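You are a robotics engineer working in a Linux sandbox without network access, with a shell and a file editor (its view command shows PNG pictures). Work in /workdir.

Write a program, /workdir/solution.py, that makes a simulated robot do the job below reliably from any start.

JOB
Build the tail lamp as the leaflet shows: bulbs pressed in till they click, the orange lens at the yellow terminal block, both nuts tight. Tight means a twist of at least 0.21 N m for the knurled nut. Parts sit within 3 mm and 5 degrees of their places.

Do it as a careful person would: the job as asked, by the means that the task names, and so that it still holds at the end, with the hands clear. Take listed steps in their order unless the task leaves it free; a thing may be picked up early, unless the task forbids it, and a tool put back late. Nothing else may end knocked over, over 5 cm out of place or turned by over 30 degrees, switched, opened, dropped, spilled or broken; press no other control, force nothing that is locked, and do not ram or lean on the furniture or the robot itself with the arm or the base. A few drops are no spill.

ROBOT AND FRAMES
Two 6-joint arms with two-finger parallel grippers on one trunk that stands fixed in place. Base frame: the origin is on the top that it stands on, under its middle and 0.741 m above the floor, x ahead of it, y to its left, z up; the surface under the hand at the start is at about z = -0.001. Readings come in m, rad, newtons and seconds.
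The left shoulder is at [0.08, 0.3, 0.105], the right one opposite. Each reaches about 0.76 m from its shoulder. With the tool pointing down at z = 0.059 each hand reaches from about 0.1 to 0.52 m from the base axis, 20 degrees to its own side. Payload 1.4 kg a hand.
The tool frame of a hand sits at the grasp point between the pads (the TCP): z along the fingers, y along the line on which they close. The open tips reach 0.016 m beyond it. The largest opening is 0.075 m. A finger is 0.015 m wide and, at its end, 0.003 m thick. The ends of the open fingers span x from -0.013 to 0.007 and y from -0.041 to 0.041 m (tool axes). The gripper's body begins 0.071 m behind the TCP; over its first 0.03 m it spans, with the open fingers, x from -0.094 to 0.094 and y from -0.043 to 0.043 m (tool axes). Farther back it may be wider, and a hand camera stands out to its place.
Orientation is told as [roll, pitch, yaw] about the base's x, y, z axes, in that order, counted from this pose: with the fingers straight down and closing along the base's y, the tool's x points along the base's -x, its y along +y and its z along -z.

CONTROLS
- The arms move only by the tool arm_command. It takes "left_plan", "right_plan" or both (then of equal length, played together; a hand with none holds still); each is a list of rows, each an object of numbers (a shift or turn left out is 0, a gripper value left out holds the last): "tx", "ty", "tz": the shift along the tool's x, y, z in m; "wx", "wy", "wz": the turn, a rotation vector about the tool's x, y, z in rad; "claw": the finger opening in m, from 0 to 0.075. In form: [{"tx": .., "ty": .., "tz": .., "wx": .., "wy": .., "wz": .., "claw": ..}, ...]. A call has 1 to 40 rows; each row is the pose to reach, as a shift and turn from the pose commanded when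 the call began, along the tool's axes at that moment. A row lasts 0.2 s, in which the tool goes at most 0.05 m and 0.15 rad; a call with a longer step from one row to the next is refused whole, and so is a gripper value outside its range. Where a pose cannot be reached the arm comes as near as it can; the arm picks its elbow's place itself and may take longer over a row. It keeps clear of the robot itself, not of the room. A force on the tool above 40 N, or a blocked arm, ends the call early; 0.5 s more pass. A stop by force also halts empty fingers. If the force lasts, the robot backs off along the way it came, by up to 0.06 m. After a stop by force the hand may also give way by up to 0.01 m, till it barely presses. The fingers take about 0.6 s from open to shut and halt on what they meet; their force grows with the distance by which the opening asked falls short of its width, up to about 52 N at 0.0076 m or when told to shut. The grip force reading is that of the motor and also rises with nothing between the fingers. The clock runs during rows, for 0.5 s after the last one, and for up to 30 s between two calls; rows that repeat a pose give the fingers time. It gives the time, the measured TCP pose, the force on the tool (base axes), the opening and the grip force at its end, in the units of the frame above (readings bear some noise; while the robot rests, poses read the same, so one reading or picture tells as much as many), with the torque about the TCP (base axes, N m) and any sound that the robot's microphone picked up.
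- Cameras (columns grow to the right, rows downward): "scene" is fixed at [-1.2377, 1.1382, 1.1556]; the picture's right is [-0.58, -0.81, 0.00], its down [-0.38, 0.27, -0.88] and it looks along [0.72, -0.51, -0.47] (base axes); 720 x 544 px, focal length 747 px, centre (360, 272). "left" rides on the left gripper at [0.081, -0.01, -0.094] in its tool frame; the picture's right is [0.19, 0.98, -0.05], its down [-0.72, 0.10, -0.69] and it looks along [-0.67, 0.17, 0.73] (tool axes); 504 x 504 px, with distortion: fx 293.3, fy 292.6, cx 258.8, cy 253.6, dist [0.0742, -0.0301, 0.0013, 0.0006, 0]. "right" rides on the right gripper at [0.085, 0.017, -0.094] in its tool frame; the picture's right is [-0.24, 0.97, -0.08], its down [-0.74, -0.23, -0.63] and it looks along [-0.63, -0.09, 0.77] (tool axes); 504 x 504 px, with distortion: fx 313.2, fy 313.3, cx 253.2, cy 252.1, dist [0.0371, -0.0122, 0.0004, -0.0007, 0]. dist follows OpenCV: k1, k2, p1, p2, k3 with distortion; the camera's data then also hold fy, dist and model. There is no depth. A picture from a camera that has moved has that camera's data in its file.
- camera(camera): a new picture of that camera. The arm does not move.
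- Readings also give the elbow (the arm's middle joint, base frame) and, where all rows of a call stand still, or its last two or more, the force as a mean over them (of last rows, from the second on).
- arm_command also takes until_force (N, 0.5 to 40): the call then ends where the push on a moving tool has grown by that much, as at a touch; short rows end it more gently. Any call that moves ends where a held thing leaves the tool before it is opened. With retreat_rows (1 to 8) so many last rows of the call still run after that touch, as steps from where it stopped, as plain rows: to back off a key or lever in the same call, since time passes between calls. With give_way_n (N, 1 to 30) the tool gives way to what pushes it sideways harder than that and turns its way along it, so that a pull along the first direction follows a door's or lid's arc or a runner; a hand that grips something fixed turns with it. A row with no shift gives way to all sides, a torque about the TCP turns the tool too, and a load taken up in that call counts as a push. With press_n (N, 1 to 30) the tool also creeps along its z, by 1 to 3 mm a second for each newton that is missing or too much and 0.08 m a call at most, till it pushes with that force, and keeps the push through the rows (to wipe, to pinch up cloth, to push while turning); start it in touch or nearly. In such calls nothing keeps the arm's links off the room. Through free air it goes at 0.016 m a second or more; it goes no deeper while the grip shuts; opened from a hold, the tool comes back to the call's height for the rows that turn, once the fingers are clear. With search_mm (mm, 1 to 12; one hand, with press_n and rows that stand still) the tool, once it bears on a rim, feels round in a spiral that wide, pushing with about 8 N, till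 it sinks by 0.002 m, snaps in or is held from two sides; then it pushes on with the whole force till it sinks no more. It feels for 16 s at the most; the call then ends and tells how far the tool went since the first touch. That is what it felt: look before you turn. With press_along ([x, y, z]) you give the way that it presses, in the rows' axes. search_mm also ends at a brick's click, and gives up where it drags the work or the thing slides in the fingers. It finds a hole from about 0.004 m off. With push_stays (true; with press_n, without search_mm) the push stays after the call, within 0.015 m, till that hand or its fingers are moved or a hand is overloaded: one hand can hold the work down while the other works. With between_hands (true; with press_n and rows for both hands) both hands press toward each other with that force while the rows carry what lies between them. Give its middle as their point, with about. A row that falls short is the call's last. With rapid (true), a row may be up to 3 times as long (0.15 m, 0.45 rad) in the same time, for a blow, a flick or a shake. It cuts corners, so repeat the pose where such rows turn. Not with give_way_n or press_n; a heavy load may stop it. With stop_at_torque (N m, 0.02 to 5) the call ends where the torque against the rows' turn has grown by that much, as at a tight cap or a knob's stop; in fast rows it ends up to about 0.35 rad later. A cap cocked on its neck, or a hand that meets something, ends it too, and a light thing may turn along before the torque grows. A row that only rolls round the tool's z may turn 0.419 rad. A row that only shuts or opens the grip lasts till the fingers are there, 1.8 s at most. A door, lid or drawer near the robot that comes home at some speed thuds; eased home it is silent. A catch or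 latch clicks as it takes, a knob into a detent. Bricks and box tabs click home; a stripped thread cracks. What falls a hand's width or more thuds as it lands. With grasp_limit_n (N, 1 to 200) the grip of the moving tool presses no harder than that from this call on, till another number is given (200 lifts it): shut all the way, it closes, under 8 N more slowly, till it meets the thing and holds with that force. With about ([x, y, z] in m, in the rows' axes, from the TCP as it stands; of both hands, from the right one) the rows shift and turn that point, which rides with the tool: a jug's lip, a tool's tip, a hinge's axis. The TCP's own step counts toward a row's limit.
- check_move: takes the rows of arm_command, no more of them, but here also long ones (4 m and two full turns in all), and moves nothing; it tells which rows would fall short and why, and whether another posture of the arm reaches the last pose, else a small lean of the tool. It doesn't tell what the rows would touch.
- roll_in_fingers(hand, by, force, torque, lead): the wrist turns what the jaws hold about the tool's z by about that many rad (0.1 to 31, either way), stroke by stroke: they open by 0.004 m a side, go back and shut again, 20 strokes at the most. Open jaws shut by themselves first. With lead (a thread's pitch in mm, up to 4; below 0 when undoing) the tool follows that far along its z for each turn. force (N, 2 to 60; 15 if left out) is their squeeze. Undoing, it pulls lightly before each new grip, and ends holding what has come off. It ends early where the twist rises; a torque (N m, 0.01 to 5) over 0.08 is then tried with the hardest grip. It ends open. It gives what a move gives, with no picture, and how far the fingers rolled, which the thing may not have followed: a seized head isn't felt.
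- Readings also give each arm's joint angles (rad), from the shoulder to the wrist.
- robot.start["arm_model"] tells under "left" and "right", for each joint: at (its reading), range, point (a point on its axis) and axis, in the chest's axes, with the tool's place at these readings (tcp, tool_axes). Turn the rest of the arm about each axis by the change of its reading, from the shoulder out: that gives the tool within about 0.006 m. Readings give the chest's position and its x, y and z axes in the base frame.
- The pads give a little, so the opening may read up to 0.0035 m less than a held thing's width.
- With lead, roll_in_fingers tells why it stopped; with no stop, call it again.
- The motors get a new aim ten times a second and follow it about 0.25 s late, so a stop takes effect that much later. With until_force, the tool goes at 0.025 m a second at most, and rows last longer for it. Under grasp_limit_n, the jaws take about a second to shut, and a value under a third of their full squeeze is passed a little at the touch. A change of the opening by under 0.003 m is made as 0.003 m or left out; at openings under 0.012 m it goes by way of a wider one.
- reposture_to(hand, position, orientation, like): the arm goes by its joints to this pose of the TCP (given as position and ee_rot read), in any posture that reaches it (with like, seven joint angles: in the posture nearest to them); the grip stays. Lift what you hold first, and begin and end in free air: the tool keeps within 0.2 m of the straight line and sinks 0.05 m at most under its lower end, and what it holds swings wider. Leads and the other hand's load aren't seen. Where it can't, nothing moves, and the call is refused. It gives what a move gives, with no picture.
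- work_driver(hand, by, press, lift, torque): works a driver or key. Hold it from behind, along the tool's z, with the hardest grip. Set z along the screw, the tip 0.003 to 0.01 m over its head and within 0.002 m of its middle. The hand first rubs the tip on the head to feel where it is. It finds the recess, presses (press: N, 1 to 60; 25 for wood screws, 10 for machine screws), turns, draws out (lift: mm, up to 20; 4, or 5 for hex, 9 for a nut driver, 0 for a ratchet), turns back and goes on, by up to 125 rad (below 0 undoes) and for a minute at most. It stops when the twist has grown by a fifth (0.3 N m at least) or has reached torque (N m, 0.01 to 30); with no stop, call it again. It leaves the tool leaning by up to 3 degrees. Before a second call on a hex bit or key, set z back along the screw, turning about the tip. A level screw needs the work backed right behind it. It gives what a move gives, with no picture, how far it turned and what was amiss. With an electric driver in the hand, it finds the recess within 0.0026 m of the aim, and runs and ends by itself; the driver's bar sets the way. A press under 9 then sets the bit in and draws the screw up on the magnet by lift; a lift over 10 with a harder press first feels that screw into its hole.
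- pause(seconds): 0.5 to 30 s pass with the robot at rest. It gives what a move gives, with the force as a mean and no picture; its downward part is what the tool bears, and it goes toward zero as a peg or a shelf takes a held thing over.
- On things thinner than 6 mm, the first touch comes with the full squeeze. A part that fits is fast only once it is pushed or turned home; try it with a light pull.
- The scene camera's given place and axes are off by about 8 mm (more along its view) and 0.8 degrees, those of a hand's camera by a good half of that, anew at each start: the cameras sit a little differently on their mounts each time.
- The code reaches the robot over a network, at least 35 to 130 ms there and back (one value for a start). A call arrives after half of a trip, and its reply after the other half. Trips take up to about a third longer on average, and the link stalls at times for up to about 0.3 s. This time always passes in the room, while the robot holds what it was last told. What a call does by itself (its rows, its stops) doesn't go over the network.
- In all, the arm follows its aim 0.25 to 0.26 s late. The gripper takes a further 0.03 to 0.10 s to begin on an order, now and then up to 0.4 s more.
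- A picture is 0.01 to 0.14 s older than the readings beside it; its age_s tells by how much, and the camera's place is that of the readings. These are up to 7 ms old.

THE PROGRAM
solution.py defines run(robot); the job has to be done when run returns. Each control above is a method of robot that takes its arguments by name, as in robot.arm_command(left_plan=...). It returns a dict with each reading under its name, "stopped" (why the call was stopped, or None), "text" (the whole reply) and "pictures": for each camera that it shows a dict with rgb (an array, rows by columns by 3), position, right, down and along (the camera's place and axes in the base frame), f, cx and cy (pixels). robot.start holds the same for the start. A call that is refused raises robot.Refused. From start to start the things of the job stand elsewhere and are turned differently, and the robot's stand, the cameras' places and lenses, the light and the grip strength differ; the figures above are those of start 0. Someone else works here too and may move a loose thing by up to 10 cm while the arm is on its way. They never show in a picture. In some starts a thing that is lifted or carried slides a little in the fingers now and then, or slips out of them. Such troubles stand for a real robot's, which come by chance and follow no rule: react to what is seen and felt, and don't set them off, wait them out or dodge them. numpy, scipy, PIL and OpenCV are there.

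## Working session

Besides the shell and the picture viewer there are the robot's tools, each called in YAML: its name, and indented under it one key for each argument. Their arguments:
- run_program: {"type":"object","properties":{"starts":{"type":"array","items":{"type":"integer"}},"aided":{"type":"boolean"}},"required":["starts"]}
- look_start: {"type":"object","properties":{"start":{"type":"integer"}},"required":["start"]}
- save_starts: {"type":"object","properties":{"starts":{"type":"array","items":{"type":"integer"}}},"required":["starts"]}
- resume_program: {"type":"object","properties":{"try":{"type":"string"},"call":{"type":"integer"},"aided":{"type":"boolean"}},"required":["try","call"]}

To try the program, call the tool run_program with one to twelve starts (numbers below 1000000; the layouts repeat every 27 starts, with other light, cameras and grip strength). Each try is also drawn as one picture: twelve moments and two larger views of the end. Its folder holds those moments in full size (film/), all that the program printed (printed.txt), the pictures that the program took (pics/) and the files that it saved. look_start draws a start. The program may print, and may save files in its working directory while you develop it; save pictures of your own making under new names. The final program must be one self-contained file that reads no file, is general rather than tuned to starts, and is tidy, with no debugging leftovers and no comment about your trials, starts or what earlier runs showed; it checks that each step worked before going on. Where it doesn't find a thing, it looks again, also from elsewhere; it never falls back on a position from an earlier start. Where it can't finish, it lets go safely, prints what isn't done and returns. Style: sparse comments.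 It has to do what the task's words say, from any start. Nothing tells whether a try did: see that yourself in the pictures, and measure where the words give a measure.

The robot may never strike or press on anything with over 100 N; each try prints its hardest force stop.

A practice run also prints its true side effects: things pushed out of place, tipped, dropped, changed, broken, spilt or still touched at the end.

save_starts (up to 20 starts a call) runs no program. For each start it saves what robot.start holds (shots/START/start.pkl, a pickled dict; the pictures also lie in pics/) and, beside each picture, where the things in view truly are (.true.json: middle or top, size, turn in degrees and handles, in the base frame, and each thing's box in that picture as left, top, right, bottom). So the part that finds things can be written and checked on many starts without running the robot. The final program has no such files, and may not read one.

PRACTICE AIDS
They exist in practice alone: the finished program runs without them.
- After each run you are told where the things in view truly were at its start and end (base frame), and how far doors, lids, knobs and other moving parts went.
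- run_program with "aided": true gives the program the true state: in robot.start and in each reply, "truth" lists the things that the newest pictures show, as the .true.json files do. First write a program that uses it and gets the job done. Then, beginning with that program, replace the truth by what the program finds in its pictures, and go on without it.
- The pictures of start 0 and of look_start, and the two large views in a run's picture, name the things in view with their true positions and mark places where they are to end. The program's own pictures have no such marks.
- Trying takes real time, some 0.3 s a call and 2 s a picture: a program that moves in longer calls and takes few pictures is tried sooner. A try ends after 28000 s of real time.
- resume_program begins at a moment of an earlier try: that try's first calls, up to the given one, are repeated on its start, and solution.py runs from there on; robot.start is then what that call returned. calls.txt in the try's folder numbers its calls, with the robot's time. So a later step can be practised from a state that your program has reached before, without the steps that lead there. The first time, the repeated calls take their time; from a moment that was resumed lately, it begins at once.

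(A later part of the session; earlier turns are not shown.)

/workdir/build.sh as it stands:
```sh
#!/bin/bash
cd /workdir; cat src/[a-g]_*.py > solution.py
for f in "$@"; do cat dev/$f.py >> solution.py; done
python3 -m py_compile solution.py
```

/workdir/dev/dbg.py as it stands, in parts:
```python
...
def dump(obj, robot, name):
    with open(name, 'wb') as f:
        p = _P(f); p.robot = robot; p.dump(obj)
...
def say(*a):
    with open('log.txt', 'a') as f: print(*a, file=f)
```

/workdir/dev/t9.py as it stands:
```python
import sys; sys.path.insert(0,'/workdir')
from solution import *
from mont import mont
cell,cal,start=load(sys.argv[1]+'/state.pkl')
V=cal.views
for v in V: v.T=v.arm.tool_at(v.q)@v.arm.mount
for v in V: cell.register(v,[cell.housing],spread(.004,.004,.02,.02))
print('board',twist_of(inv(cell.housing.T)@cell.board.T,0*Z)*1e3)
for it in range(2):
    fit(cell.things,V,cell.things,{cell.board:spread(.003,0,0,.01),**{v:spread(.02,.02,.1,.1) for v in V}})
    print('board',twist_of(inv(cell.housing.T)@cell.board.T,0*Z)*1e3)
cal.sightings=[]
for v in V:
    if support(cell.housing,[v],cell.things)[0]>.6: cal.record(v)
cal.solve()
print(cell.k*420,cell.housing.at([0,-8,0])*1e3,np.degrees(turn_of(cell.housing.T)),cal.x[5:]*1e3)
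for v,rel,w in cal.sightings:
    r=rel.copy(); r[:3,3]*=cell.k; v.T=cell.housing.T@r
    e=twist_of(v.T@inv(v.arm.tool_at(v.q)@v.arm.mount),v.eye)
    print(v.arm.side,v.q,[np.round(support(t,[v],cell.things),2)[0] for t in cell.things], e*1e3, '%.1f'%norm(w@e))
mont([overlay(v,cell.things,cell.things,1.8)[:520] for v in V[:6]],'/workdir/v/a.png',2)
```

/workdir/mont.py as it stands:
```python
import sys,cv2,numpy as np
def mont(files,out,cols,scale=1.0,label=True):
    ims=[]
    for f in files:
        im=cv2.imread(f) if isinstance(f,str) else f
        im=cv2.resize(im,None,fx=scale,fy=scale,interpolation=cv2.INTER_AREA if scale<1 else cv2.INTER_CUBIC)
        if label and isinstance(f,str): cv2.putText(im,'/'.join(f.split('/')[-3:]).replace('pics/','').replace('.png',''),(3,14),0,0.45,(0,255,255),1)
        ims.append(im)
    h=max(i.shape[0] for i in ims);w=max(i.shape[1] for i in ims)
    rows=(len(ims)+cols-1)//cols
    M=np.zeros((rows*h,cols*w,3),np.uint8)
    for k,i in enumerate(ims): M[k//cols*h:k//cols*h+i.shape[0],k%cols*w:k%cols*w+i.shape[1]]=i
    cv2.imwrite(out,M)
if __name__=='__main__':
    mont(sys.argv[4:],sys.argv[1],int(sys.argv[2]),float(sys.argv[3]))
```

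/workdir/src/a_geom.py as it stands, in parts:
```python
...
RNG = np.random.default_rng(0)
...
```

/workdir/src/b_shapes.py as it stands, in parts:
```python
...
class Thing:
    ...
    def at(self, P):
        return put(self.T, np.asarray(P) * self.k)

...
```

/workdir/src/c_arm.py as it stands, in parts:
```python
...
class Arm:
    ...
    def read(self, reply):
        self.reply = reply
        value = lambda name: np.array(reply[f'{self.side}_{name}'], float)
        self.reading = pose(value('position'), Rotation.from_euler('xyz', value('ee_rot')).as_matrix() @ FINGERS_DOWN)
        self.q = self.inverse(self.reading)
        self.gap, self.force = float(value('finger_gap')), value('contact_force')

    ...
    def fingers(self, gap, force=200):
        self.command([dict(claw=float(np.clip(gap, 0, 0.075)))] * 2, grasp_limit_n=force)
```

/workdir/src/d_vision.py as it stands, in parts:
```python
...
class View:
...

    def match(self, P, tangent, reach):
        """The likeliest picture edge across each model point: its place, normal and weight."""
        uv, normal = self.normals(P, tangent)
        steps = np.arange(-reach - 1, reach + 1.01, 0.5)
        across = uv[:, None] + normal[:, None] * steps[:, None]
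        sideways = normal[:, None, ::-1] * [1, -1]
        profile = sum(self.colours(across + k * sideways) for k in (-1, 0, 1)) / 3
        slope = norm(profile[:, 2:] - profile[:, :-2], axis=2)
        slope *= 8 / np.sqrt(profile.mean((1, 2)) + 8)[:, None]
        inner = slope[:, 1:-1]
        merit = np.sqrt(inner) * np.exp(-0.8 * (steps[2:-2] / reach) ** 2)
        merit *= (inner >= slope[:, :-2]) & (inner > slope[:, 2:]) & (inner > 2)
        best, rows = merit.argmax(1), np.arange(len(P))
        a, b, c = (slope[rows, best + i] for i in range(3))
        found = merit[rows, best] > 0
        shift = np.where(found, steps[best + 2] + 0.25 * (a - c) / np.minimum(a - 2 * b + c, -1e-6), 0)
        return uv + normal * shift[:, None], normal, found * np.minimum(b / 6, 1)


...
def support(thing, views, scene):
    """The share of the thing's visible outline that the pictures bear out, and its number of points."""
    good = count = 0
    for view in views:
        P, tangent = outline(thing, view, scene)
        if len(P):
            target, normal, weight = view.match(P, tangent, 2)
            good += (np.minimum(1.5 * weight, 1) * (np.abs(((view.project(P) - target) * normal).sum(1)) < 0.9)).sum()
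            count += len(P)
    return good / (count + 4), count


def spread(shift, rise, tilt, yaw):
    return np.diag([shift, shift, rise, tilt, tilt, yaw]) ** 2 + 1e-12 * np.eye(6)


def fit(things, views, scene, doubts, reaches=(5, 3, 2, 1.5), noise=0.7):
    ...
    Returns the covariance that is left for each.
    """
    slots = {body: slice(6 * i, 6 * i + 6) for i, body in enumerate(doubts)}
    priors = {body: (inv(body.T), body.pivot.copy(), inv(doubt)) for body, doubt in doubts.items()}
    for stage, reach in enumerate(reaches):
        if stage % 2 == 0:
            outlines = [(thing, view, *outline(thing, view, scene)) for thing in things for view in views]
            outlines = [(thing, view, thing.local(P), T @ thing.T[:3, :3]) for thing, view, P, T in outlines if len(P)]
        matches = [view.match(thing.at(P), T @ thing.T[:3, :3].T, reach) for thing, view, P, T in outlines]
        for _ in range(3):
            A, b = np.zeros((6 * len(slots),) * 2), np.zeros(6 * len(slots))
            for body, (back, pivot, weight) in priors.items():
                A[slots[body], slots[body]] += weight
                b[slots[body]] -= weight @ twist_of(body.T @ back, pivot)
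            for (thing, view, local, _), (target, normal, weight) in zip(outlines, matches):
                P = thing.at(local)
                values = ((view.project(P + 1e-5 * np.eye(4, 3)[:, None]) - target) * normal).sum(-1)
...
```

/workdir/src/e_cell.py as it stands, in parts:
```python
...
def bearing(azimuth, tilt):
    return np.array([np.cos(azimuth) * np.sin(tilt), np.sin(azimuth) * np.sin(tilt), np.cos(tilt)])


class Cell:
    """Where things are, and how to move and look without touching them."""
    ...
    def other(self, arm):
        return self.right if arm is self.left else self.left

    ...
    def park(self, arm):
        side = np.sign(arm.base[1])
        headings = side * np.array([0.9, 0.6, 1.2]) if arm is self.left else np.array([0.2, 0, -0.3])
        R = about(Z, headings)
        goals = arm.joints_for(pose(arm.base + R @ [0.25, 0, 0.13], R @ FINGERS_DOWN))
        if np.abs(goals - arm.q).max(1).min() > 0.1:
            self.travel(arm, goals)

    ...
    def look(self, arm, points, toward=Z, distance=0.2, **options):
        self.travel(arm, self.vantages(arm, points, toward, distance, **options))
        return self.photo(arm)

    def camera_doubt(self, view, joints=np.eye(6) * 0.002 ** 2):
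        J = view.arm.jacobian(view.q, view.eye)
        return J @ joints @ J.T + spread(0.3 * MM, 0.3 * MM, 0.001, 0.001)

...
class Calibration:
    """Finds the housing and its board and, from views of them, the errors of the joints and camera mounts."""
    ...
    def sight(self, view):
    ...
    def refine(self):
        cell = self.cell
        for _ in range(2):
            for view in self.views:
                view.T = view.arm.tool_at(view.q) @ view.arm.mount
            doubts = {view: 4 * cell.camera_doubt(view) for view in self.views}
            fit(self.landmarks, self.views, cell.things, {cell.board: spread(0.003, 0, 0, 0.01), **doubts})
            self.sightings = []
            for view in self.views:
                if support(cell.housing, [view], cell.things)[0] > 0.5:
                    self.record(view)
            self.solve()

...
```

View /workdir/v/a.png

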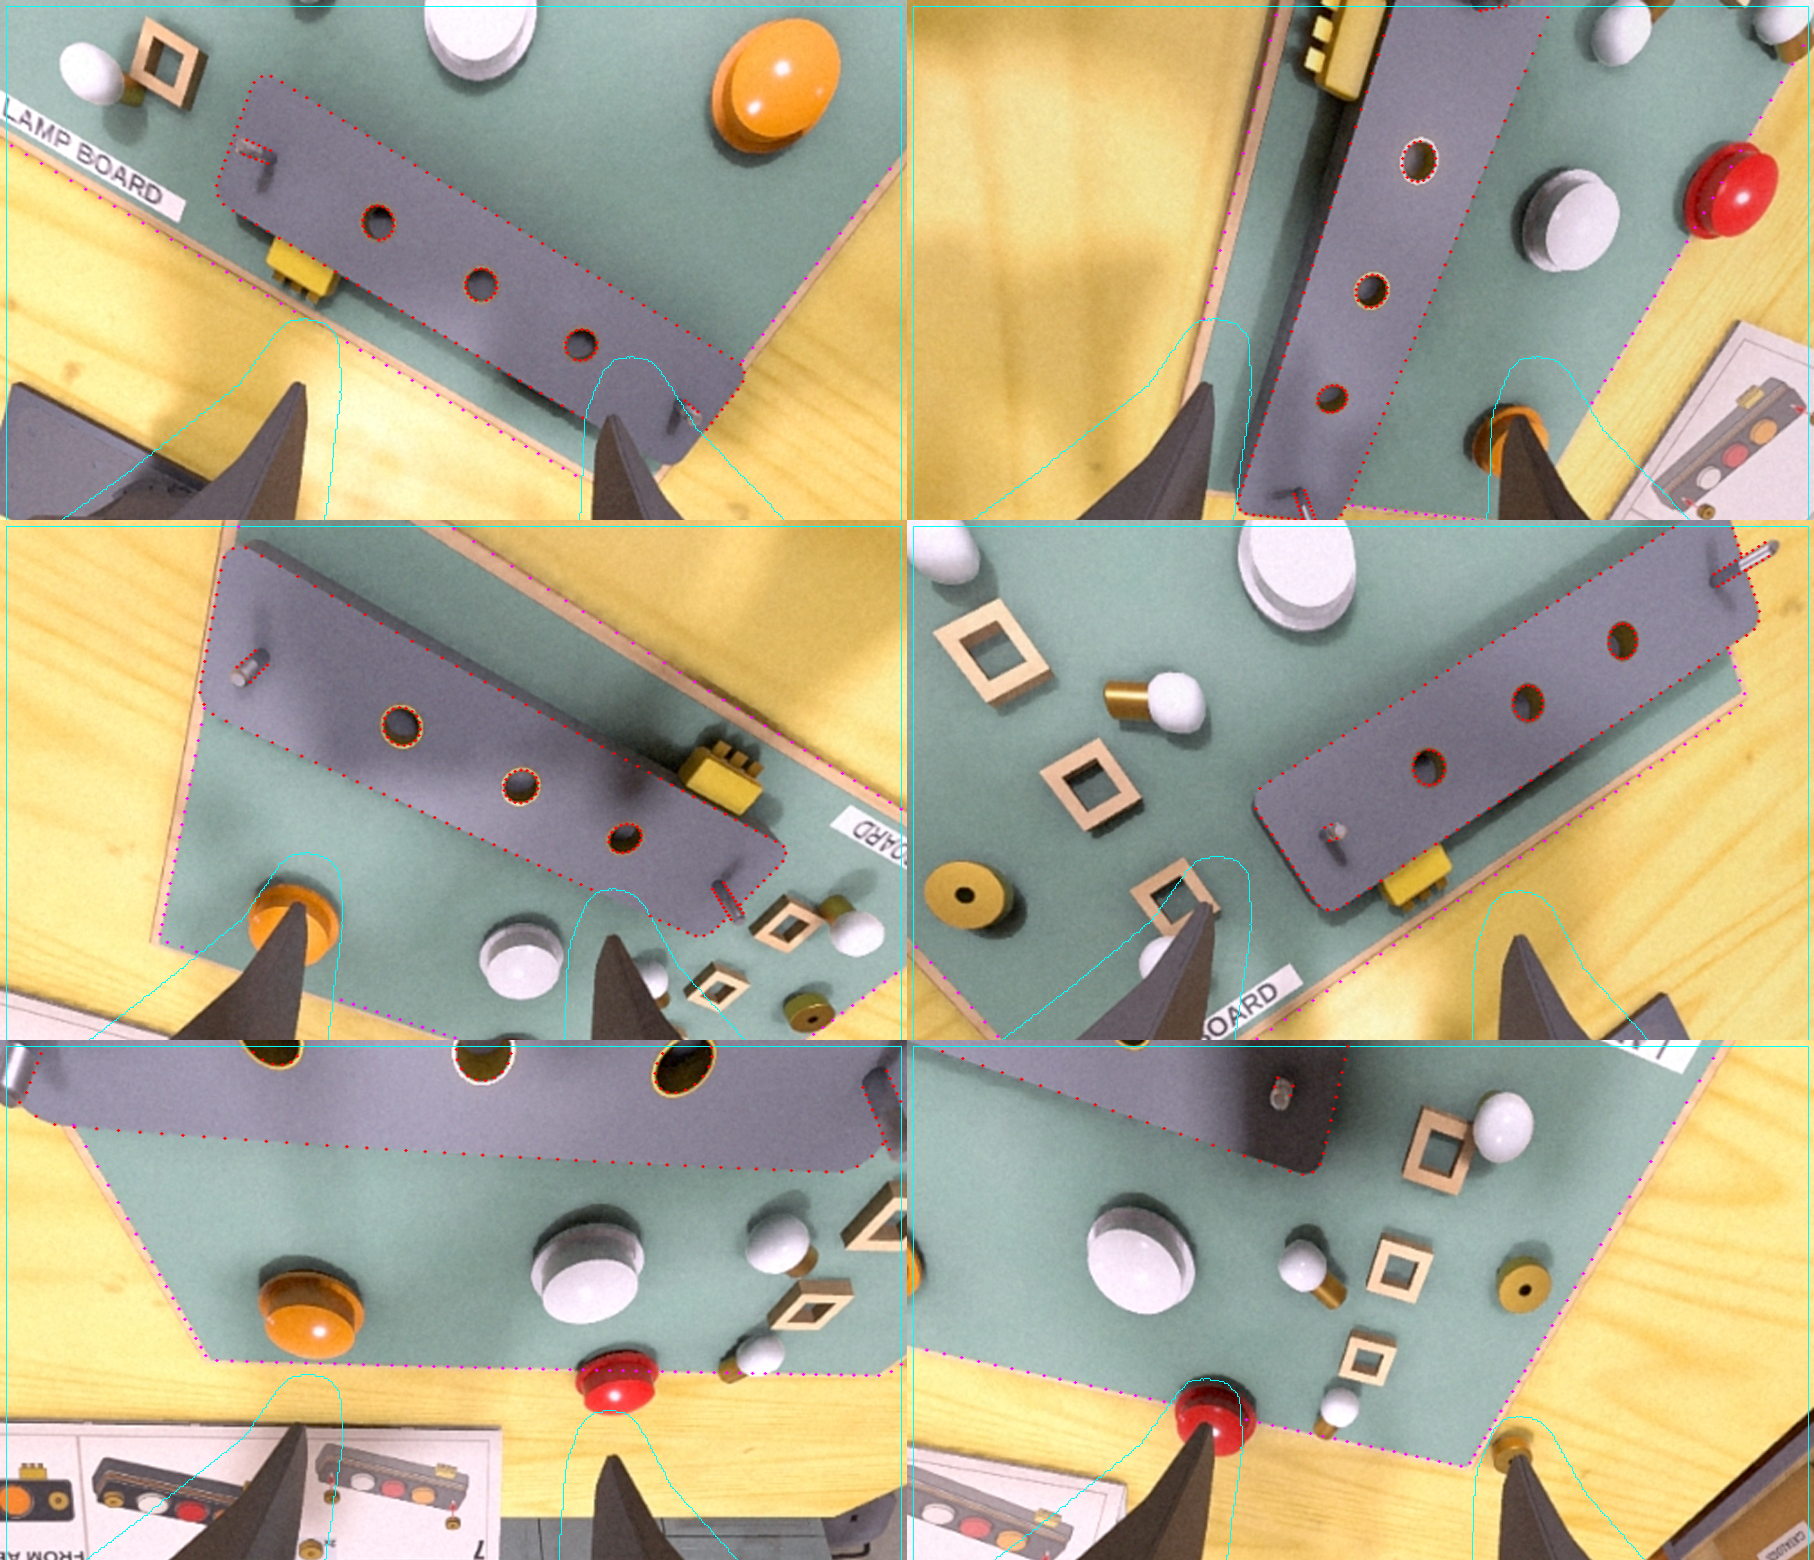

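```bash
cd /workdir && python3 - <<'E'
import re
p='src/d_vision.py'; s=open(p).read()
s=s.replace('''    def match(self, P, tangent, reach):
        """The likeliest picture edge across each model point: its place, normal and weight."""''','''    def match(self, P, tangent, reach, green_inside=False):
        """The likeliest picture edge across each model point: its place, normal and weight."""''')
s=s.replace('''        best, rows = merit.argmax(1), np.arange(len(P))
''','''        if green_inside:
            green = np.log((profile[..., 1] + 10) / (profile[..., 0] + 10))
            merit *= green[:, :-4] - green[:, 4:] > 0.08
        best, rows = merit.argmax(1), np.arange(len(P))
''')
s=s.replace("view.match(P, tangent, 2)","view.match(P, tangent, 2, thing.kind == 'board')")
s=s.replace("matches = [view.match(thing.at(P), T @ thing.T[:3, :3].T, reach) for thing, view, P, T in outlines]","""matches = [view.match(thing.at(P), T @ thing.T[:3, :3].T, reach, thing.kind == 'board')
                   for thing, view, P, T in outlines]""")
open(p,'w').write(s)
p='src/e_cell.py'; s=open(p).read()
s=s.replace('''            doubts = {view: 4 * cell.camera_doubt(view) for view in self.views}
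''','''            doubts = {view: spread(0.005, 0.005, 0.02, 0.02) for view in self.views}
''')
open(p,'w').write(s)
E
./build.sh dbg r_cal; sed -i "s/^print('board',twist_of(inv(cell.housing.T)@cell.board.T,0\*Z)\*1e3)/cell.things.remove(cell.board); cell.board=None; cal.find_board()/" dev/t9.py; for s in 1 5 12 4; do OMP_NUM_THREADS=1 python3 dev/t9.py runs/009_start$s | sed 's/np.float64//g'; done
```

```text
board [-71.21  66.18  -0.    -0.     0.     0.18]
board [-71.2   66.19  -0.    -0.     0.     0.17]
0.42588580408609394 [189.94 192.1    2.63] [  0.     0.   -88.05] [-10.51  -1.74 -14.8    1.12 -31.1  -68.64  -4.45   3.1    4.01   0.91   4.93  -0.59  16.54  -4.39  -5.09  -8.93  55.52  44.78  -1.99   2.41   1.35  -8.3    4.61  -1.1 ]
left [ 1.1  -0.3   2.05  1.42  2.03 -1.73] [(0.94), (0.84)] [-0.28 -0.1  -0.99 11.75  2.94 10.09] 7.4
left [ 0.78 -0.22  1.96  1.43  1.62 -0.15] [(0.93), (0.82)] [ 0.22 -0.61 -0.43  4.15 -1.51 -1.16] 2.5
left [ 0.68 -0.27  1.99  1.42  1.67  0.97] [(0.96), (0.86)] [-0.79 -0.34 -0.78  6.63  0.4  -3.09] 4.0
left [ 0.79 -0.9   2.24  1.41  1.72 -1.35] [(0.88), (0.9)] [-1.22 -0.44 -0.02  0.3  -2.73 -2.72] 3.1
left [ 0.9  -0.43  2.14  1.17  1.97  0.53] [(0.96), (0.72)] [ 0.3   1.   -0.52 10.02  3.35 -0.51] 4.8
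left [-0.   -0.51  1.92  1.44  1.78 -0.  ] [(0.86), (0.84)] [ 0.23  1.17  1.87 -8.25  0.95 -3.74] 3.1
left [ 0.3  -0.34  2.04  1.37  1.17 -1.42] [(0.92), (0.88)] [-0.01  0.67  0.64  2.21  2.69  4.97] 3.0
left [ 0.3  -0.16  1.96  1.44  1.65  0.64] [(0.96), (0.88)] [-0.27 -0.06  0.06 -4.09 -5.02 -0.7 ] 2.9
left [ 0.49 -0.13  1.95  1.27  1.38  0.57] [(0.93), (0.58)] [ 0.38 -0.01 -0.84  5.87 -4.09  4.78] 4.5
left [-0.41 -0.96  2.3   1.38  1.55  1.91] [(0.93), (0.86)] [ -1.23  -0.66   0.83   0.78 -10.92  -3.16] 4.4
left [-1.04 -0.47  2.32  1.42  1.11  1.88] [(0.9), (0.92)] [ -0.69   1.44   1.26  -6.16 -12.76   0.25] 5.6
right [0.91 0.34 1.51 0.96 0.97 0.94] [(0.95), (0.93)] [-0.19 -0.5  -0.42 -2.82 -0.45  0.41] 2.0
right [0.79 0.7  1.18 1.38 0.59 1.32] [(0.96), (0.85)] [-1.58  0.52  1.65  3.26 -6.8  -2.19] 4.3
right [1.27 0.36 1.37 1.06 1.61 1.17] [(0.95), (0.87)] [-1.16  0.09 -2.29 -5.84  5.3   0.58] 4.9
right [0.89 0.24 1.58 0.89 1.06 0.16] [(0.94), (0.84)] [-0.58 -0.21  0.27 -1.3  -0.61  4.54] 2.7
right [0.94 0.68 0.95 1.45 1.15 0.68] [(0.96), (0.9)] [ 1.33  0.41 -0.65 -0.57 -1.95 -4.23] 3.3
right [0.69 0.77 1.01 1.33 0.66 0.09] [(0.93), (0.8)] [ 0.65  0.17  0.61  0.6  -4.31 -0.95] 2.6
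right [1.22 0.38 1.4  1.03 1.76 0.63] [(0.92), (0.68)] [-0.06 -0.14 -1.84 -4.91  5.88  0.44] 4.2
right [0.73 0.22 1.38 1.28 1.   0.01] [(0.92), (0.82)] [-0.18  0.13  1.77  1.74 -0.92  1.62] 2.9
right [0.9  0.6  1.14 1.25 1.21 1.39] [(0.95), (0.84)] [ 0.72 -0.06 -0.5  -1.95 -0.82 -3.66] 2.0
right [0.78 0.67 1.19 1.16 0.83 1.5 ] [(0.92), (0.91)] [-1.16  0.1   1.35  0.81 -3.12  2.32] 2.4
board [-70.07  65.15  -0.    -0.     0.     0.32]
board [-70.07  65.15  -0.    -0.     0.     0.32]
0.4195679566973976 [286.   137.78   5.08] [ -0.    -0.   -95.39] [ 14.53   0.35   0.75 -15.62  45.61  -9.37   4.91   0.32  -2.6    6.42   9.38  -0.47   4.75  10.3   -6.73  -4.66  25.44   4.45   3.89  -0.55  -2.59  -0.57  -7.6    0.76]
left [-0.02 -0.35  1.93  1.45  1.06  1.88] [(0.9), (0.9)] [-1.45 -0.06  0.12  1.1  -3.3  -0.61] 2.2
left [-0.19 -0.64  2.46  1.08  0.85  1.54] [(0.96), (0.87)] [-0.62 -0.   -0.57 -0.36 -1.88  1.45] 2.0
left [ 0.49 -0.42  2.09  1.15  1.48  1.5 ] [(0.97), (0.9)] [ 0.21  0.08 -0.63  2.31 -0.78  4.19] 2.5
left [-0.43 -0.22  2.23  1.28  0.92  1.73] [(0.84), (0.92)] [ 0.44  0.15 -1.05 -3.08  0.18 -0.22] 2.4
left [ 0.53 -0.25  2.    0.93  1.67  0.57] [(0.95), (0.88)] [ 0.25  0.28  0.09  1.63  4.45 -0.08] 2.3
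left [0.15 0.   1.49 1.41 1.65 0.09] [(0.83), (0.8)] [-0.35 -0.41  1.78 -4.3   4.46 -1.87] 3.2
left [ 0.2   0.15  1.65  1.37  1.08 -1.04] [(0.9), (0.88)] [0.15 0.85 0.5  0.13 0.89 3.92] 2.5
left [0.62 0.03 1.75 1.4  1.85 1.42] [(0.89), (0.82)] [ 0.4  -0.55 -0.47  1.81 -0.21  1.69] 1.7
left [0.49 0.31 1.44 1.31 1.37 0.47] [(0.95), (0.75)] [ 0.09 -0.98 -0.5   3.66 -0.3  -0.16] 2.4
left [-0.15 -0.14  1.85  1.43  1.39  1.59] [(0.9), (0.81)] [-0.32 -0.31  0.13  0.77 -1.21 -2.36] 1.2
left [-0.79 -0.23  2.16  1.39  0.86  1.71] [(0.95), (0.9)] [-0.35 -0.2   0.82  0.76 -6.37 -3.04] 2.7
right [0.8  0.41 1.26 1.17 1.29 0.84] [(0.94), (0.88)] [ 0.84 -0.53 -0.07 -1.07 -3.18 -3.15] 2.8
right [0.45 0.27 1.78 0.96 0.74 1.9 ] [(0.97), (0.85)] [-1.03  0.22  1.91  1.75 -1.63  3.25] 3.5
right [0.94 0.06 1.81 0.76 1.48 1.54] [(0.94), (0.87)] [-0.13 -1.1  -2.08 -6.06  1.79  0.35] 3.8
right [0.54 0.15 1.78 0.7  0.86 0.4 ] [(0.96), (0.87)] [-0.57 -0.01  0.68  0.09 -3.21  3.25] 2.4
right [0.83 0.5  1.17 1.35 1.45 0.88] [(0.92), (0.89)] [ 1.02  0.32  0.07  0.19 -1.37 -4.51] 2.6
right [ 0.95  0.09  1.79  0.64  1.27 -0.91] [(0.95), (0.78)] [ 0.23  0.04 -0.64 -3.83  0.41  0.42] 2.1
right [1.28 0.5  1.25 1.08 2.08 0.38] [(0.9), (0.88)] [ 1.26  0.38 -2.53 -7.19  4.21 -1.05] 6.0
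right [ 1.    0.02  1.34  1.25  1.64 -0.3 ] [(0.97), (0.89)] [-3.56  2.14 -0.54  0.07 -3.62  4.53] 7.0
right [0.86 0.62 0.95 1.46 1.52 1.52] [(0.95), (0.86)] [-1.06  1.91 -0.06 -4.22 -3.38 -0.88] 2.7
right [0.51 0.63 1.06 1.39 0.94 1.21] [(0.96), (0.82)] [-0.29  0.94  1.69  0.38 -2.94 -3.19] 3.6
board [-73.63  68.45  -0.    -0.     0.     0.36]
board [-73.63  68.45  -0.    -0.     0.     0.36]
0.44061415181272773 [246.65 248.23   3.08] [  0.     0.   -86.99] [  3.54  -4.9   -4.23  22.81 -12.68  50.05   1.34  -1.57  -3.58  -0.5    3.06   0.16 -14.7   -8.12  12.55  46.53   1.92  -2.04  -3.46  -0.77   5.26  -2.63  -2.78  -0.09]
left [ 1.07 -0.32  2.03  1.39  1.99 -1.78] [(0.96), (0.93)] [ -2.09  -1.25  -0.28  13.36 -10.87   1.5 ] 6.2
left [ 1.02 -0.3   2.06  1.44  2.07 -0.54] [(0.96), (0.92)] [ -1.04  -2.17  -0.73  10.91 -10.52  -2.15] 7.7
left [ 0.29 -0.23  1.91  1.46  1.67  0.96] [(0.97), (0.88)] [-0.62 -0.48 -0.7   4.82 -2.56 -5.13] 4.1
left [-1.   -0.04  2.11  1.41  1.04  0.95] [(0.84), (0.88)] [ -1.41   0.95   0.73 -12.69 -17.19  -5.95] 10.5
left [ 0.22 -0.64  2.24  1.05  1.74  0.67] [(0.96), (0.8)] [ 0.05  0.2  -0.32  0.1   2.91  0.72] 1.4
left [-0.87 -0.16  1.81  1.42  1.19  0.57] [(0.95), (0.89)] [ -2.07   1.93   0.81 -15.37 -10.81  -4.08] 8.4
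left [-0.08  0.02  1.8   1.36  1.51 -0.71] [(0.94), (0.83)] [-0.42  0.79 -0.17 -5.55 -4.56  2.47] 3.6
left [ 0.22 -0.26  2.05  1.28  1.79  0.75] [(0.94), (0.88)] [-0.04  0.24  0.27 -0.75  2.37  1.5 ] 1.5
left [0.16 0.12 1.76 1.41 1.58 0.27] [(0.92), (0.95)] [ 0.11 -0.01 -0.59  1.81 -7.27 -3.04] 3.8
left [ 0.34  0.38  1.6   1.46  2.3  -0.86] [(0.94), (0.87)] [-0.88  0.2  -0.27  1.07 -6.8   3.63] 3.3
left [-0.4  -0.04  1.64  1.36  1.48 -1.16] [(0.93), (0.82)] [-0.05  0.16 -0.62 -6.26 -2.21 -0.68] 3.6
right [0.93 0.49 1.24 0.85 1.16 0.97] [(0.95), (0.83)] [ 1.07 -0.44  0.31  0.9  -1.52 -2.46] 2.1
right [0.75 0.59 1.28 0.8  0.87 1.54] [(0.92), (0.86)] [-1.15  0.97  0.66 -2.6  -4.52  1.57] 2.9
right [1.19 0.39 1.39 0.75 1.62 1.69] [(0.85), (0.9)] [ 0.56 -0.97 -2.07 -1.17  4.07  3.05] 3.9
right [0.79 0.22 1.84 0.27 0.95 0.82] [(0.88), (0.8)] [-0.7   0.19  1.34  0.94  1.53  5.46] 3.6
right [0.95 0.57 1.17 0.82 1.27 0.81] [(0.93), (0.77)] [ 0.84 -0.3  -0.2   1.31 -0.36 -3.21] 2.0
right [0.74 1.01 0.72 1.02 0.5  0.5 ] [(0.94), (0.83)] [-0.51 -0.7  -0.   -1.84  2.93  2.16] 3.2
right [ 0.92  0.57  0.77  1.3   1.11 -0.12] [(0.93), (0.94)] [-2.21  2.11 -0.44 -0.71  0.5   3.32] 5.4
right [1.02 0.67 0.87 1.17 1.45 1.47] [(0.96), (0.93)] [ 0.74 -0.27 -0.97  1.76 -2.58 -3.69] 3.0
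right [0.67 0.79 1.02 1.01 0.81 1.96] [(0.89), (0.87)] [-0.53  0.36  1.36 -1.82 -3.34  1.59] 2.3
board [-65.72  61.09  -0.     0.     0.     0.33]
board [-65.72  61.09  -0.     0.     0.     0.32]
0.39372995753737705 [266.81 214.64   4.24] [  0.    0.  -87.8] [-73.47  -4.77  -1.34  33.55 -38.24 -47.52   9.04   1.42  -1.47  -0.21   0.06  -0.96  45.79  16.51 -14.46 -77.72  -4.08  12.18  -1.15   6.22  -6.8   -0.16   4.89  -4.16]
left [ 1.11 -0.24  2.01  1.46  2.03 -1.64] [(0.96), (0.94)] [-0.05 -0.26 -0.36  5.59 -0.34  4.93] 3.2
left [ 0.97 -0.1   1.91  1.38  1.97 -0.3 ] [(0.95), (0.82)] [-0.51 -1.3  -0.62  2.25 -1.89 -2.81] 3.3
left [0.41 0.04 1.69 1.4  1.59 0.76] [(0.97), (0.88)] [ 0.09 -0.76 -0.47  2.94 -4.53 -0.84] 2.9
left [-0.93 -0.3   2.29  1.38  1.03  1.53] [(0.88), (0.91)] [-0.83 -0.51  0.31  0.99 -6.37 -2.12] 2.2
left [ 0.54 -0.23  2.    0.97  1.88  0.44] [(0.94), (0.8)] [-0.01  0.35 -0.18  0.61  2.01  1.55] 1.4
left [-0.14  0.08  1.52  1.45  1.65  0.04] [(0.89), (0.9)] [-0.19  0.66  0.91 -5.53 -1.82  0.21] 2.8
left [-0.06  0.07  1.78  1.31  1.14 -0.74] [(0.89), (0.81)] [-0.16  0.61  0.45  0.49  3.95  3.62] 2.6
left [ 0.47 -0.15  1.95  1.2   1.84  1.38] [(0.93), (0.9)] [ 0.25  0.56 -0.56  0.99 -0.8   2.9 ] 2.0
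left [0.31 0.13 1.72 1.21 1.34 0.41] [(0.96), (0.71)] [-0.43 -0.53 -0.32  2.96 -2.14 -0.73] 2.0
left [-0.27 -0.27  1.79  1.44  1.57  1.89] [(0.92), (0.92)] [-0.77 -0.7   0.44  0.78 -1.29 -3.12] 2.0
left [-1.09 -0.23  2.18  1.38  0.98  1.66] [(0.95), (0.93)] [-0.12 -0.01  0.34 -0.26 -3.61 -1.03] 1.7
right [0.91 0.57 1.03 1.13 1.23 0.88] [(0.96), (0.87)] [ 0.69 -0.23  0.7  -3.2  -2.48 -0.78] 3.2
right [ 1.12  0.63  0.91  1.37  1.42 -1.19] [(0.97), (0.8)] [ 0.35 -0.54 -1.27  0.26  2.03 -6.63] 3.6
right [1.17 0.68 0.89 1.15 1.65 0.53] [(0.93), (0.8)] [ 0.93 -0.32 -1.76 -3.45  3.12  2.21] 3.7
right [ 0.96  0.32  1.45  0.85  1.25 -0.  ] [(0.95), (0.87)] [-0.76  0.03  0.31 -1.57 -0.88  4.09] 2.6
right [0.9  0.63 1.   1.34 1.42 1.01] [(0.91), (0.86)] [-0.73  0.29  0.78  1.58 -2.09  0.04] 1.8
right [ 0.91  0.46  1.34  0.97  1.01 -0.87] [(0.95), (0.75)] [ 0.79 -1.02  1.13 -1.79 -0.62 -3.31] 3.0
right [1.29 0.76 0.77 1.25 1.99 0.33] [(0.92), (0.86)] [ 1.28 -0.04 -3.59 -0.15  2.1  -0.95] 6.5
right [ 1.1   0.3   1.03  1.4   1.62 -0.4 ] [(0.95), (0.88)] [-3.2   2.54 -0.34  4.76 -1.11  4.  ] 7.0
right [0.93 0.71 0.86 1.36 1.4  1.22] [(0.94), (0.81)] [-1.28  0.14  0.65  0.46 -3.79  1.61] 2.3
```

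```bash
cd /workdir && cat > dev/r_cal2.py <<'E'
def run(robot):
    cell = Cell(robot); cal = Calibration(cell)
    Calibration.measure_fingers = lambda s, a: None
    _p = Cell.photo
    def photo(self, arm):
        v = _p(self, arm); v.lead = arm.aim - arm.q; v.force = arm.force; return v
    Cell.photo = photo
    try:
        cal.run()
        say(cell.k * 420, cell.housing.at([0, -8, 0]) * 1e3, cal.x[5:] * 1e3)
        for arm in cell.arms:
            home = np.arctan2(*(arm.base - cell.housing.pivot)[1::-1])
            cell.park(cell.other(arm))
            for i in range(30):
                if i % 6 == 0: arm.fingers([.06, .045, .03, .012, 0][i // 6])
                spots = cell.housing.pivot + [RNG.uniform(0, .05), RNG.uniform(-.05, .05), 0] + np.outer([-0.09, 0, 0.09], cell.housing.T[:3, 0])
                try: cal.sight(cell.look(arm, spots, bearing(home + RNG.uniform(-2.5, 2.5), RNG.uniform(.2, 1.1)), RNG.uniform(.17, .42)))
                except Setback as e: say(e)
            arm.fingers(.075)
        cal.refine()
    except Exception: traceback.print_exc()
    dump((cell, cal, robot.start), robot, 'state.pkl')
    print(len(cal.views), len(cal.sightings), cell.k * 420, cell.housing.at([0, -8, 0]) * 1e3, time.process_time())
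E
./build.sh dbg r_cal2
```

```text
(no output)
```

run_program:
  starts: [4,12,33,45]
  aided: true

```text
start 4: the program ran to its end; ended at 368 s after 406 calls; force stops 0; side effects: none; picture: runs/010_start4/film.png
truly, at the start (base frame, m): lamp housing middle [0.269, 0.203, 0.028], turned -91.0 degrees; reflector plate middle [0.255, -0.236, 0.016], turned -91.0 degrees; cork gasket middle [0.329, -0.241, 0.017], turned -94.0 degrees; lamp bezel middle [0.408, -0.24, 0.015], turned 89.0 degrees; orange lens middle [0.397, 0.137, 0.015], turned 168.0 degrees; red lens middle [0.452, 0.295, 0.015], turned 17.0 degrees; white lens middle [0.367, 0.255, 0.015], turned -85.0 degrees; push-in bulb middle [0.353, 0.332, 0.012], turned -37.0 degrees; push-in bulb middle [0.43, 0.359, 0.012], turned -69.0 degrees; knurled nut middle [0.33, 0.428, 0.01], turned -97.0 degrees; knurled nut middle [0.439, 0.477, 0.002], turned -66.0 degrees; lamp board middle [0.338, 0.267, 0.003], turned -91.0 degrees; plate board middle [0.327, -0.238, 0.004], turned -91.0 degrees; tail lamp leaflet middle [0.626, 0.029, 0.128], turned -91.0 degrees
truly, at the end (base frame, m): lamp housing middle [0.269, 0.203, 0.028], turned -91.0 degrees; reflector plate middle [0.255, -0.236, 0.016], turned -91.0 degrees; cork gasket middle [0.329, -0.241, 0.017], turned -94.0 degrees; lamp bezel middle [0.408, -0.24, 0.015], turned 89.0 degrees; orange lens middle [0.397, 0.137, 0.015], turned 168.0 degrees; red lens middle [0.452, 0.295, 0.015], turned 17.0 degrees; white lens middle [0.367, 0.255, 0.015], turned -85.0 degrees; push-in bulb middle [0.271, 0.386, 0.019], turned 14.0 degrees; push-in bulb middle [0.353, 0.332, 0.012], turned -37.0 degrees; push-in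 bulb middle [0.43, 0.359, 0.012], turned -69.0 degrees; knurled nut middle [0.33, 0.428, 0.01], turned -97.0 degrees; knurled nut middle [0.439, 0.477, 0.002], turned -66.0 degrees; lamp board middle [0.338, 0.267, 0.003], turned -91.0 degrees; tail lamp leaflet middle [0.626, 0.029, 0.128], turned -91.0 degrees; plate board middle [0.327, -0.238, 0.004], turned -91.0 degrees
80 77 0.39358727108887154 [266.44 213.57   5.17] 31.017578017

start 12: the program ran to its end; ended at 358 s after 479 calls; force stops 0; side effects: none; picture: runs/010_start12/film.png
truly, at the start (base frame, m): lamp housing middle [0.251, 0.252, 0.029], turned -86.0 degrees; reflector plate middle [0.276, -0.179, 0.012], turned -86.0 degrees; cork gasket middle [0.36, -0.172, 0.013], turned 95.0 degrees; lamp bezel middle [0.442, -0.169, 0.01], turned 94.0 degrees; orange lens middle [0.392, 0.339, 0.015], turned -142.0 degrees; red lens middle [0.366, 0.238, 0.015], turned 126.0 degrees; white lens middle [0.382, 0.159, 0.015], turned 158.0 degrees; push-in bulb middle [0.327, 0.404, 0.011], turned 24.0 degrees; push-in bulb middle [0.437, 0.44, 0.011], turned 122.0 degrees; lamp board middle [0.323, 0.33, 0.001], turned -86.0 degrees; plate board middle [0.354, -0.174, 0.001], turned -86.0 degrees; tail lamp leaflet middle [0.619, 0.156, 0.124], turned -84.0 degrees; pickup board middle [0.354, 0.093, -0.245], turned -85.0 degrees
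truly, at the end (base frame, m): lamp housing middle [0.251, 0.252, 0.029], turned -86.0 degrees; reflector plate middle [0.276, -0.179, 0.012], turned -86.0 degrees; cork gasket middle [0.36, -0.172, 0.013], turned 95.0 degrees; lamp bezel middle [0.442, -0.169, 0.01], turned 94.0 degrees; orange lens middle [0.392, 0.339, 0.015], turned -142.0 degrees; red lens middle [0.366, 0.238, 0.015], turned 126.0 degrees; white lens middle [0.382, 0.159, 0.015], turned 158.0 degrees; push-in bulb middle [0.258, 0.442, 0.019], turned 171.0 degrees; push-in bulb middle [0.327, 0.404, 0.011], turned 24.0 degrees; push-in bulb middle [0.437, 0.44, 0.011], turned 122.0 degrees; knurled nut middle [0.267, 0.512, 0.009], turned 117.0 degrees; knurled nut middle [0.342, 0.497, 0.009], turned -96.0 degrees; lamp board middle [0.323, 0.33, 0.001], turned -86.0 degrees; tail lamp leaflet middle [0.619, 0.156, 0.124], turned -84.0 degrees; plate board middle [0.354, -0.174, 0.001], turned -86.0 degrees; pickup board middle [0.354, 0.093, -0.245], turned -85.0 degrees
81 81 0.4410069886405204 [246.49 249.11   2.92] 33.522799554

start 33: the program ran to its end; ended at 371 s after 506 calls; force stops 0; side effects: none; picture: runs/010_start33/film.png
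truly, at the start (base frame, m): lamp housing middle [0.245, 0.174, 0.032], turned -92.0 degrees; reflector plate middle [0.227, -0.259, 0.014], turned -92.0 degrees; cork gasket middle [0.311, -0.267, 0.015], turned 89.0 degrees; lamp bezel middle [0.394, -0.265, 0.013], turned 88.0 degrees; orange lens middle [0.358, 0.157, 0.018], turned -13.0 degrees; red lens middle [0.393, 0.276, 0.018], turned 5.0 degrees; white lens middle [0.344, 0.074, 0.018], turned 37.0 degrees; push-in bulb middle [0.309, 0.322, 0.014], turned -91.0 degrees; push-in bulb middle [0.423, 0.357, 0.013], turned 1.0 degrees; knurled nut middle [0.451, 0.404, 0.012], turned 1.0 degrees; lamp board middle [0.323, 0.243, 0.004], turned -92.0 degrees; plate board middle [0.305, -0.262, 0.004], turned -92.0 degrees; tail lamp leaflet middle [0.605, 0.016, 0.128], turned -93.0 degrees
truly, at the end (base frame, m): lamp housing middle [0.245, 0.174, 0.032], turned -92.0 degrees; reflector plate middle [0.227, -0.259, 0.014], turned -92.0 degrees; cork gasket middle [0.311, -0.267, 0.015], turned 89.0 degrees; lamp bezel middle [0.394, -0.265, 0.013], turned 88.0 degrees; orange lens middle [0.358, 0.157, 0.018], turned -13.0 degrees; red lens middle [0.393, 0.276, 0.018], turned 5.0 degrees; white lens middle [0.344, 0.074, 0.018], turned 37.0 degrees; push-in bulb middle [0.242, 0.362, 0.022], turned 80.0 degrees; push-in bulb middle [0.309, 0.322, 0.014], turned -91.0 degrees; push-in bulb middle [0.423, 0.357, 0.013], turned 1.0 degrees; knurled nut middle [0.265, 0.409, 0.012], turned 22.0 degrees; lamp board middle [0.323, 0.243, 0.004], turned -92.0 degrees; tail lamp leaflet middle [0.605, 0.016, 0.128], turned -93.0 degrees; plate board middle [0.305, -0.262, 0.004], turned -92.0 degrees
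80 80 0.4310444900218954 [245.03 175.57   7.2 ] 32.990457421

start 45: the program ran to its end; ended at 401 s after 787 calls; force stops 0; side effects: none; picture: runs/010_start45/film.png
truly, at the start (base frame, m): lamp housing middle [0.216, 0.155, 0.033], turned -87.0 degrees; reflector plate middle [0.244, -0.277, 0.017], turned -87.0 degrees; cork gasket middle [0.322, -0.275, 0.018], turned 93.0 degrees; lamp bezel middle [0.395, -0.269, 0.016], turned 93.0 degrees; orange lens middle [0.349, 0.066, 0.019], turned -3.0 degrees; red lens middle [0.361, 0.228, 0.019], turned -62.0 degrees; white lens middle [0.31, 0.155, 0.019], turned -165.0 degrees; push-in bulb middle [0.246, 0.337, 0.024], turned -164.0 degrees; push-in bulb middle [0.296, 0.312, 0.015], turned -153.0 degrees; push-in bulb middle [0.366, 0.343, 0.015], turned 88.0 degrees; knurled nut middle [0.239, 0.442, 0.013], turned -16.0 degrees; knurled nut middle [0.395, 0.419, 0.013], turned -4.0 degrees; plate board middle [0.315, -0.273, 0.006], turned -87.0 degrees; lamp board middle [0.287, 0.231, 0.006], turned -87.0 degrees; tail lamp leaflet middle [0.589, 0.001, 0.129], turned -86.0 degrees
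truly, at the end (base frame, m): lamp housing middle [0.216, 0.155, 0.033], turned -87.0 degrees; reflector plate middle [0.244, -0.277, 0.017], turned -87.0 degrees; cork gasket middle [0.322, -0.275, 0.018], turned 93.0 degrees; lamp bezel middle [0.395, -0.269, 0.016], turned 93.0 degrees; orange lens middle [0.349, 0.066, 0.019], turned -3.0 degrees; red lens middle [0.361, 0.228, 0.019], turned -62.0 degrees; white lens middle [0.31, 0.155, 0.019], turned -165.0 degrees; push-in bulb middle [0.246, 0.337, 0.024], turned -164.0 degrees; push-in bulb middle [0.296, 0.312, 0.015], turned -153.0 degrees; push-in bulb middle [0.366, 0.343, 0.015], turned 88.0 degrees; knurled nut middle [0.239, 0.442, 0.013], turned -16.0 degrees; knurled nut middle [0.395, 0.419, 0.013], turned -4.0 degrees; lamp board middle [0.287, 0.231, 0.006], turned -87.0 degrees
79 78 0.4319835112509007 [216.58 157.64   5.4 ] 39.752118011
```

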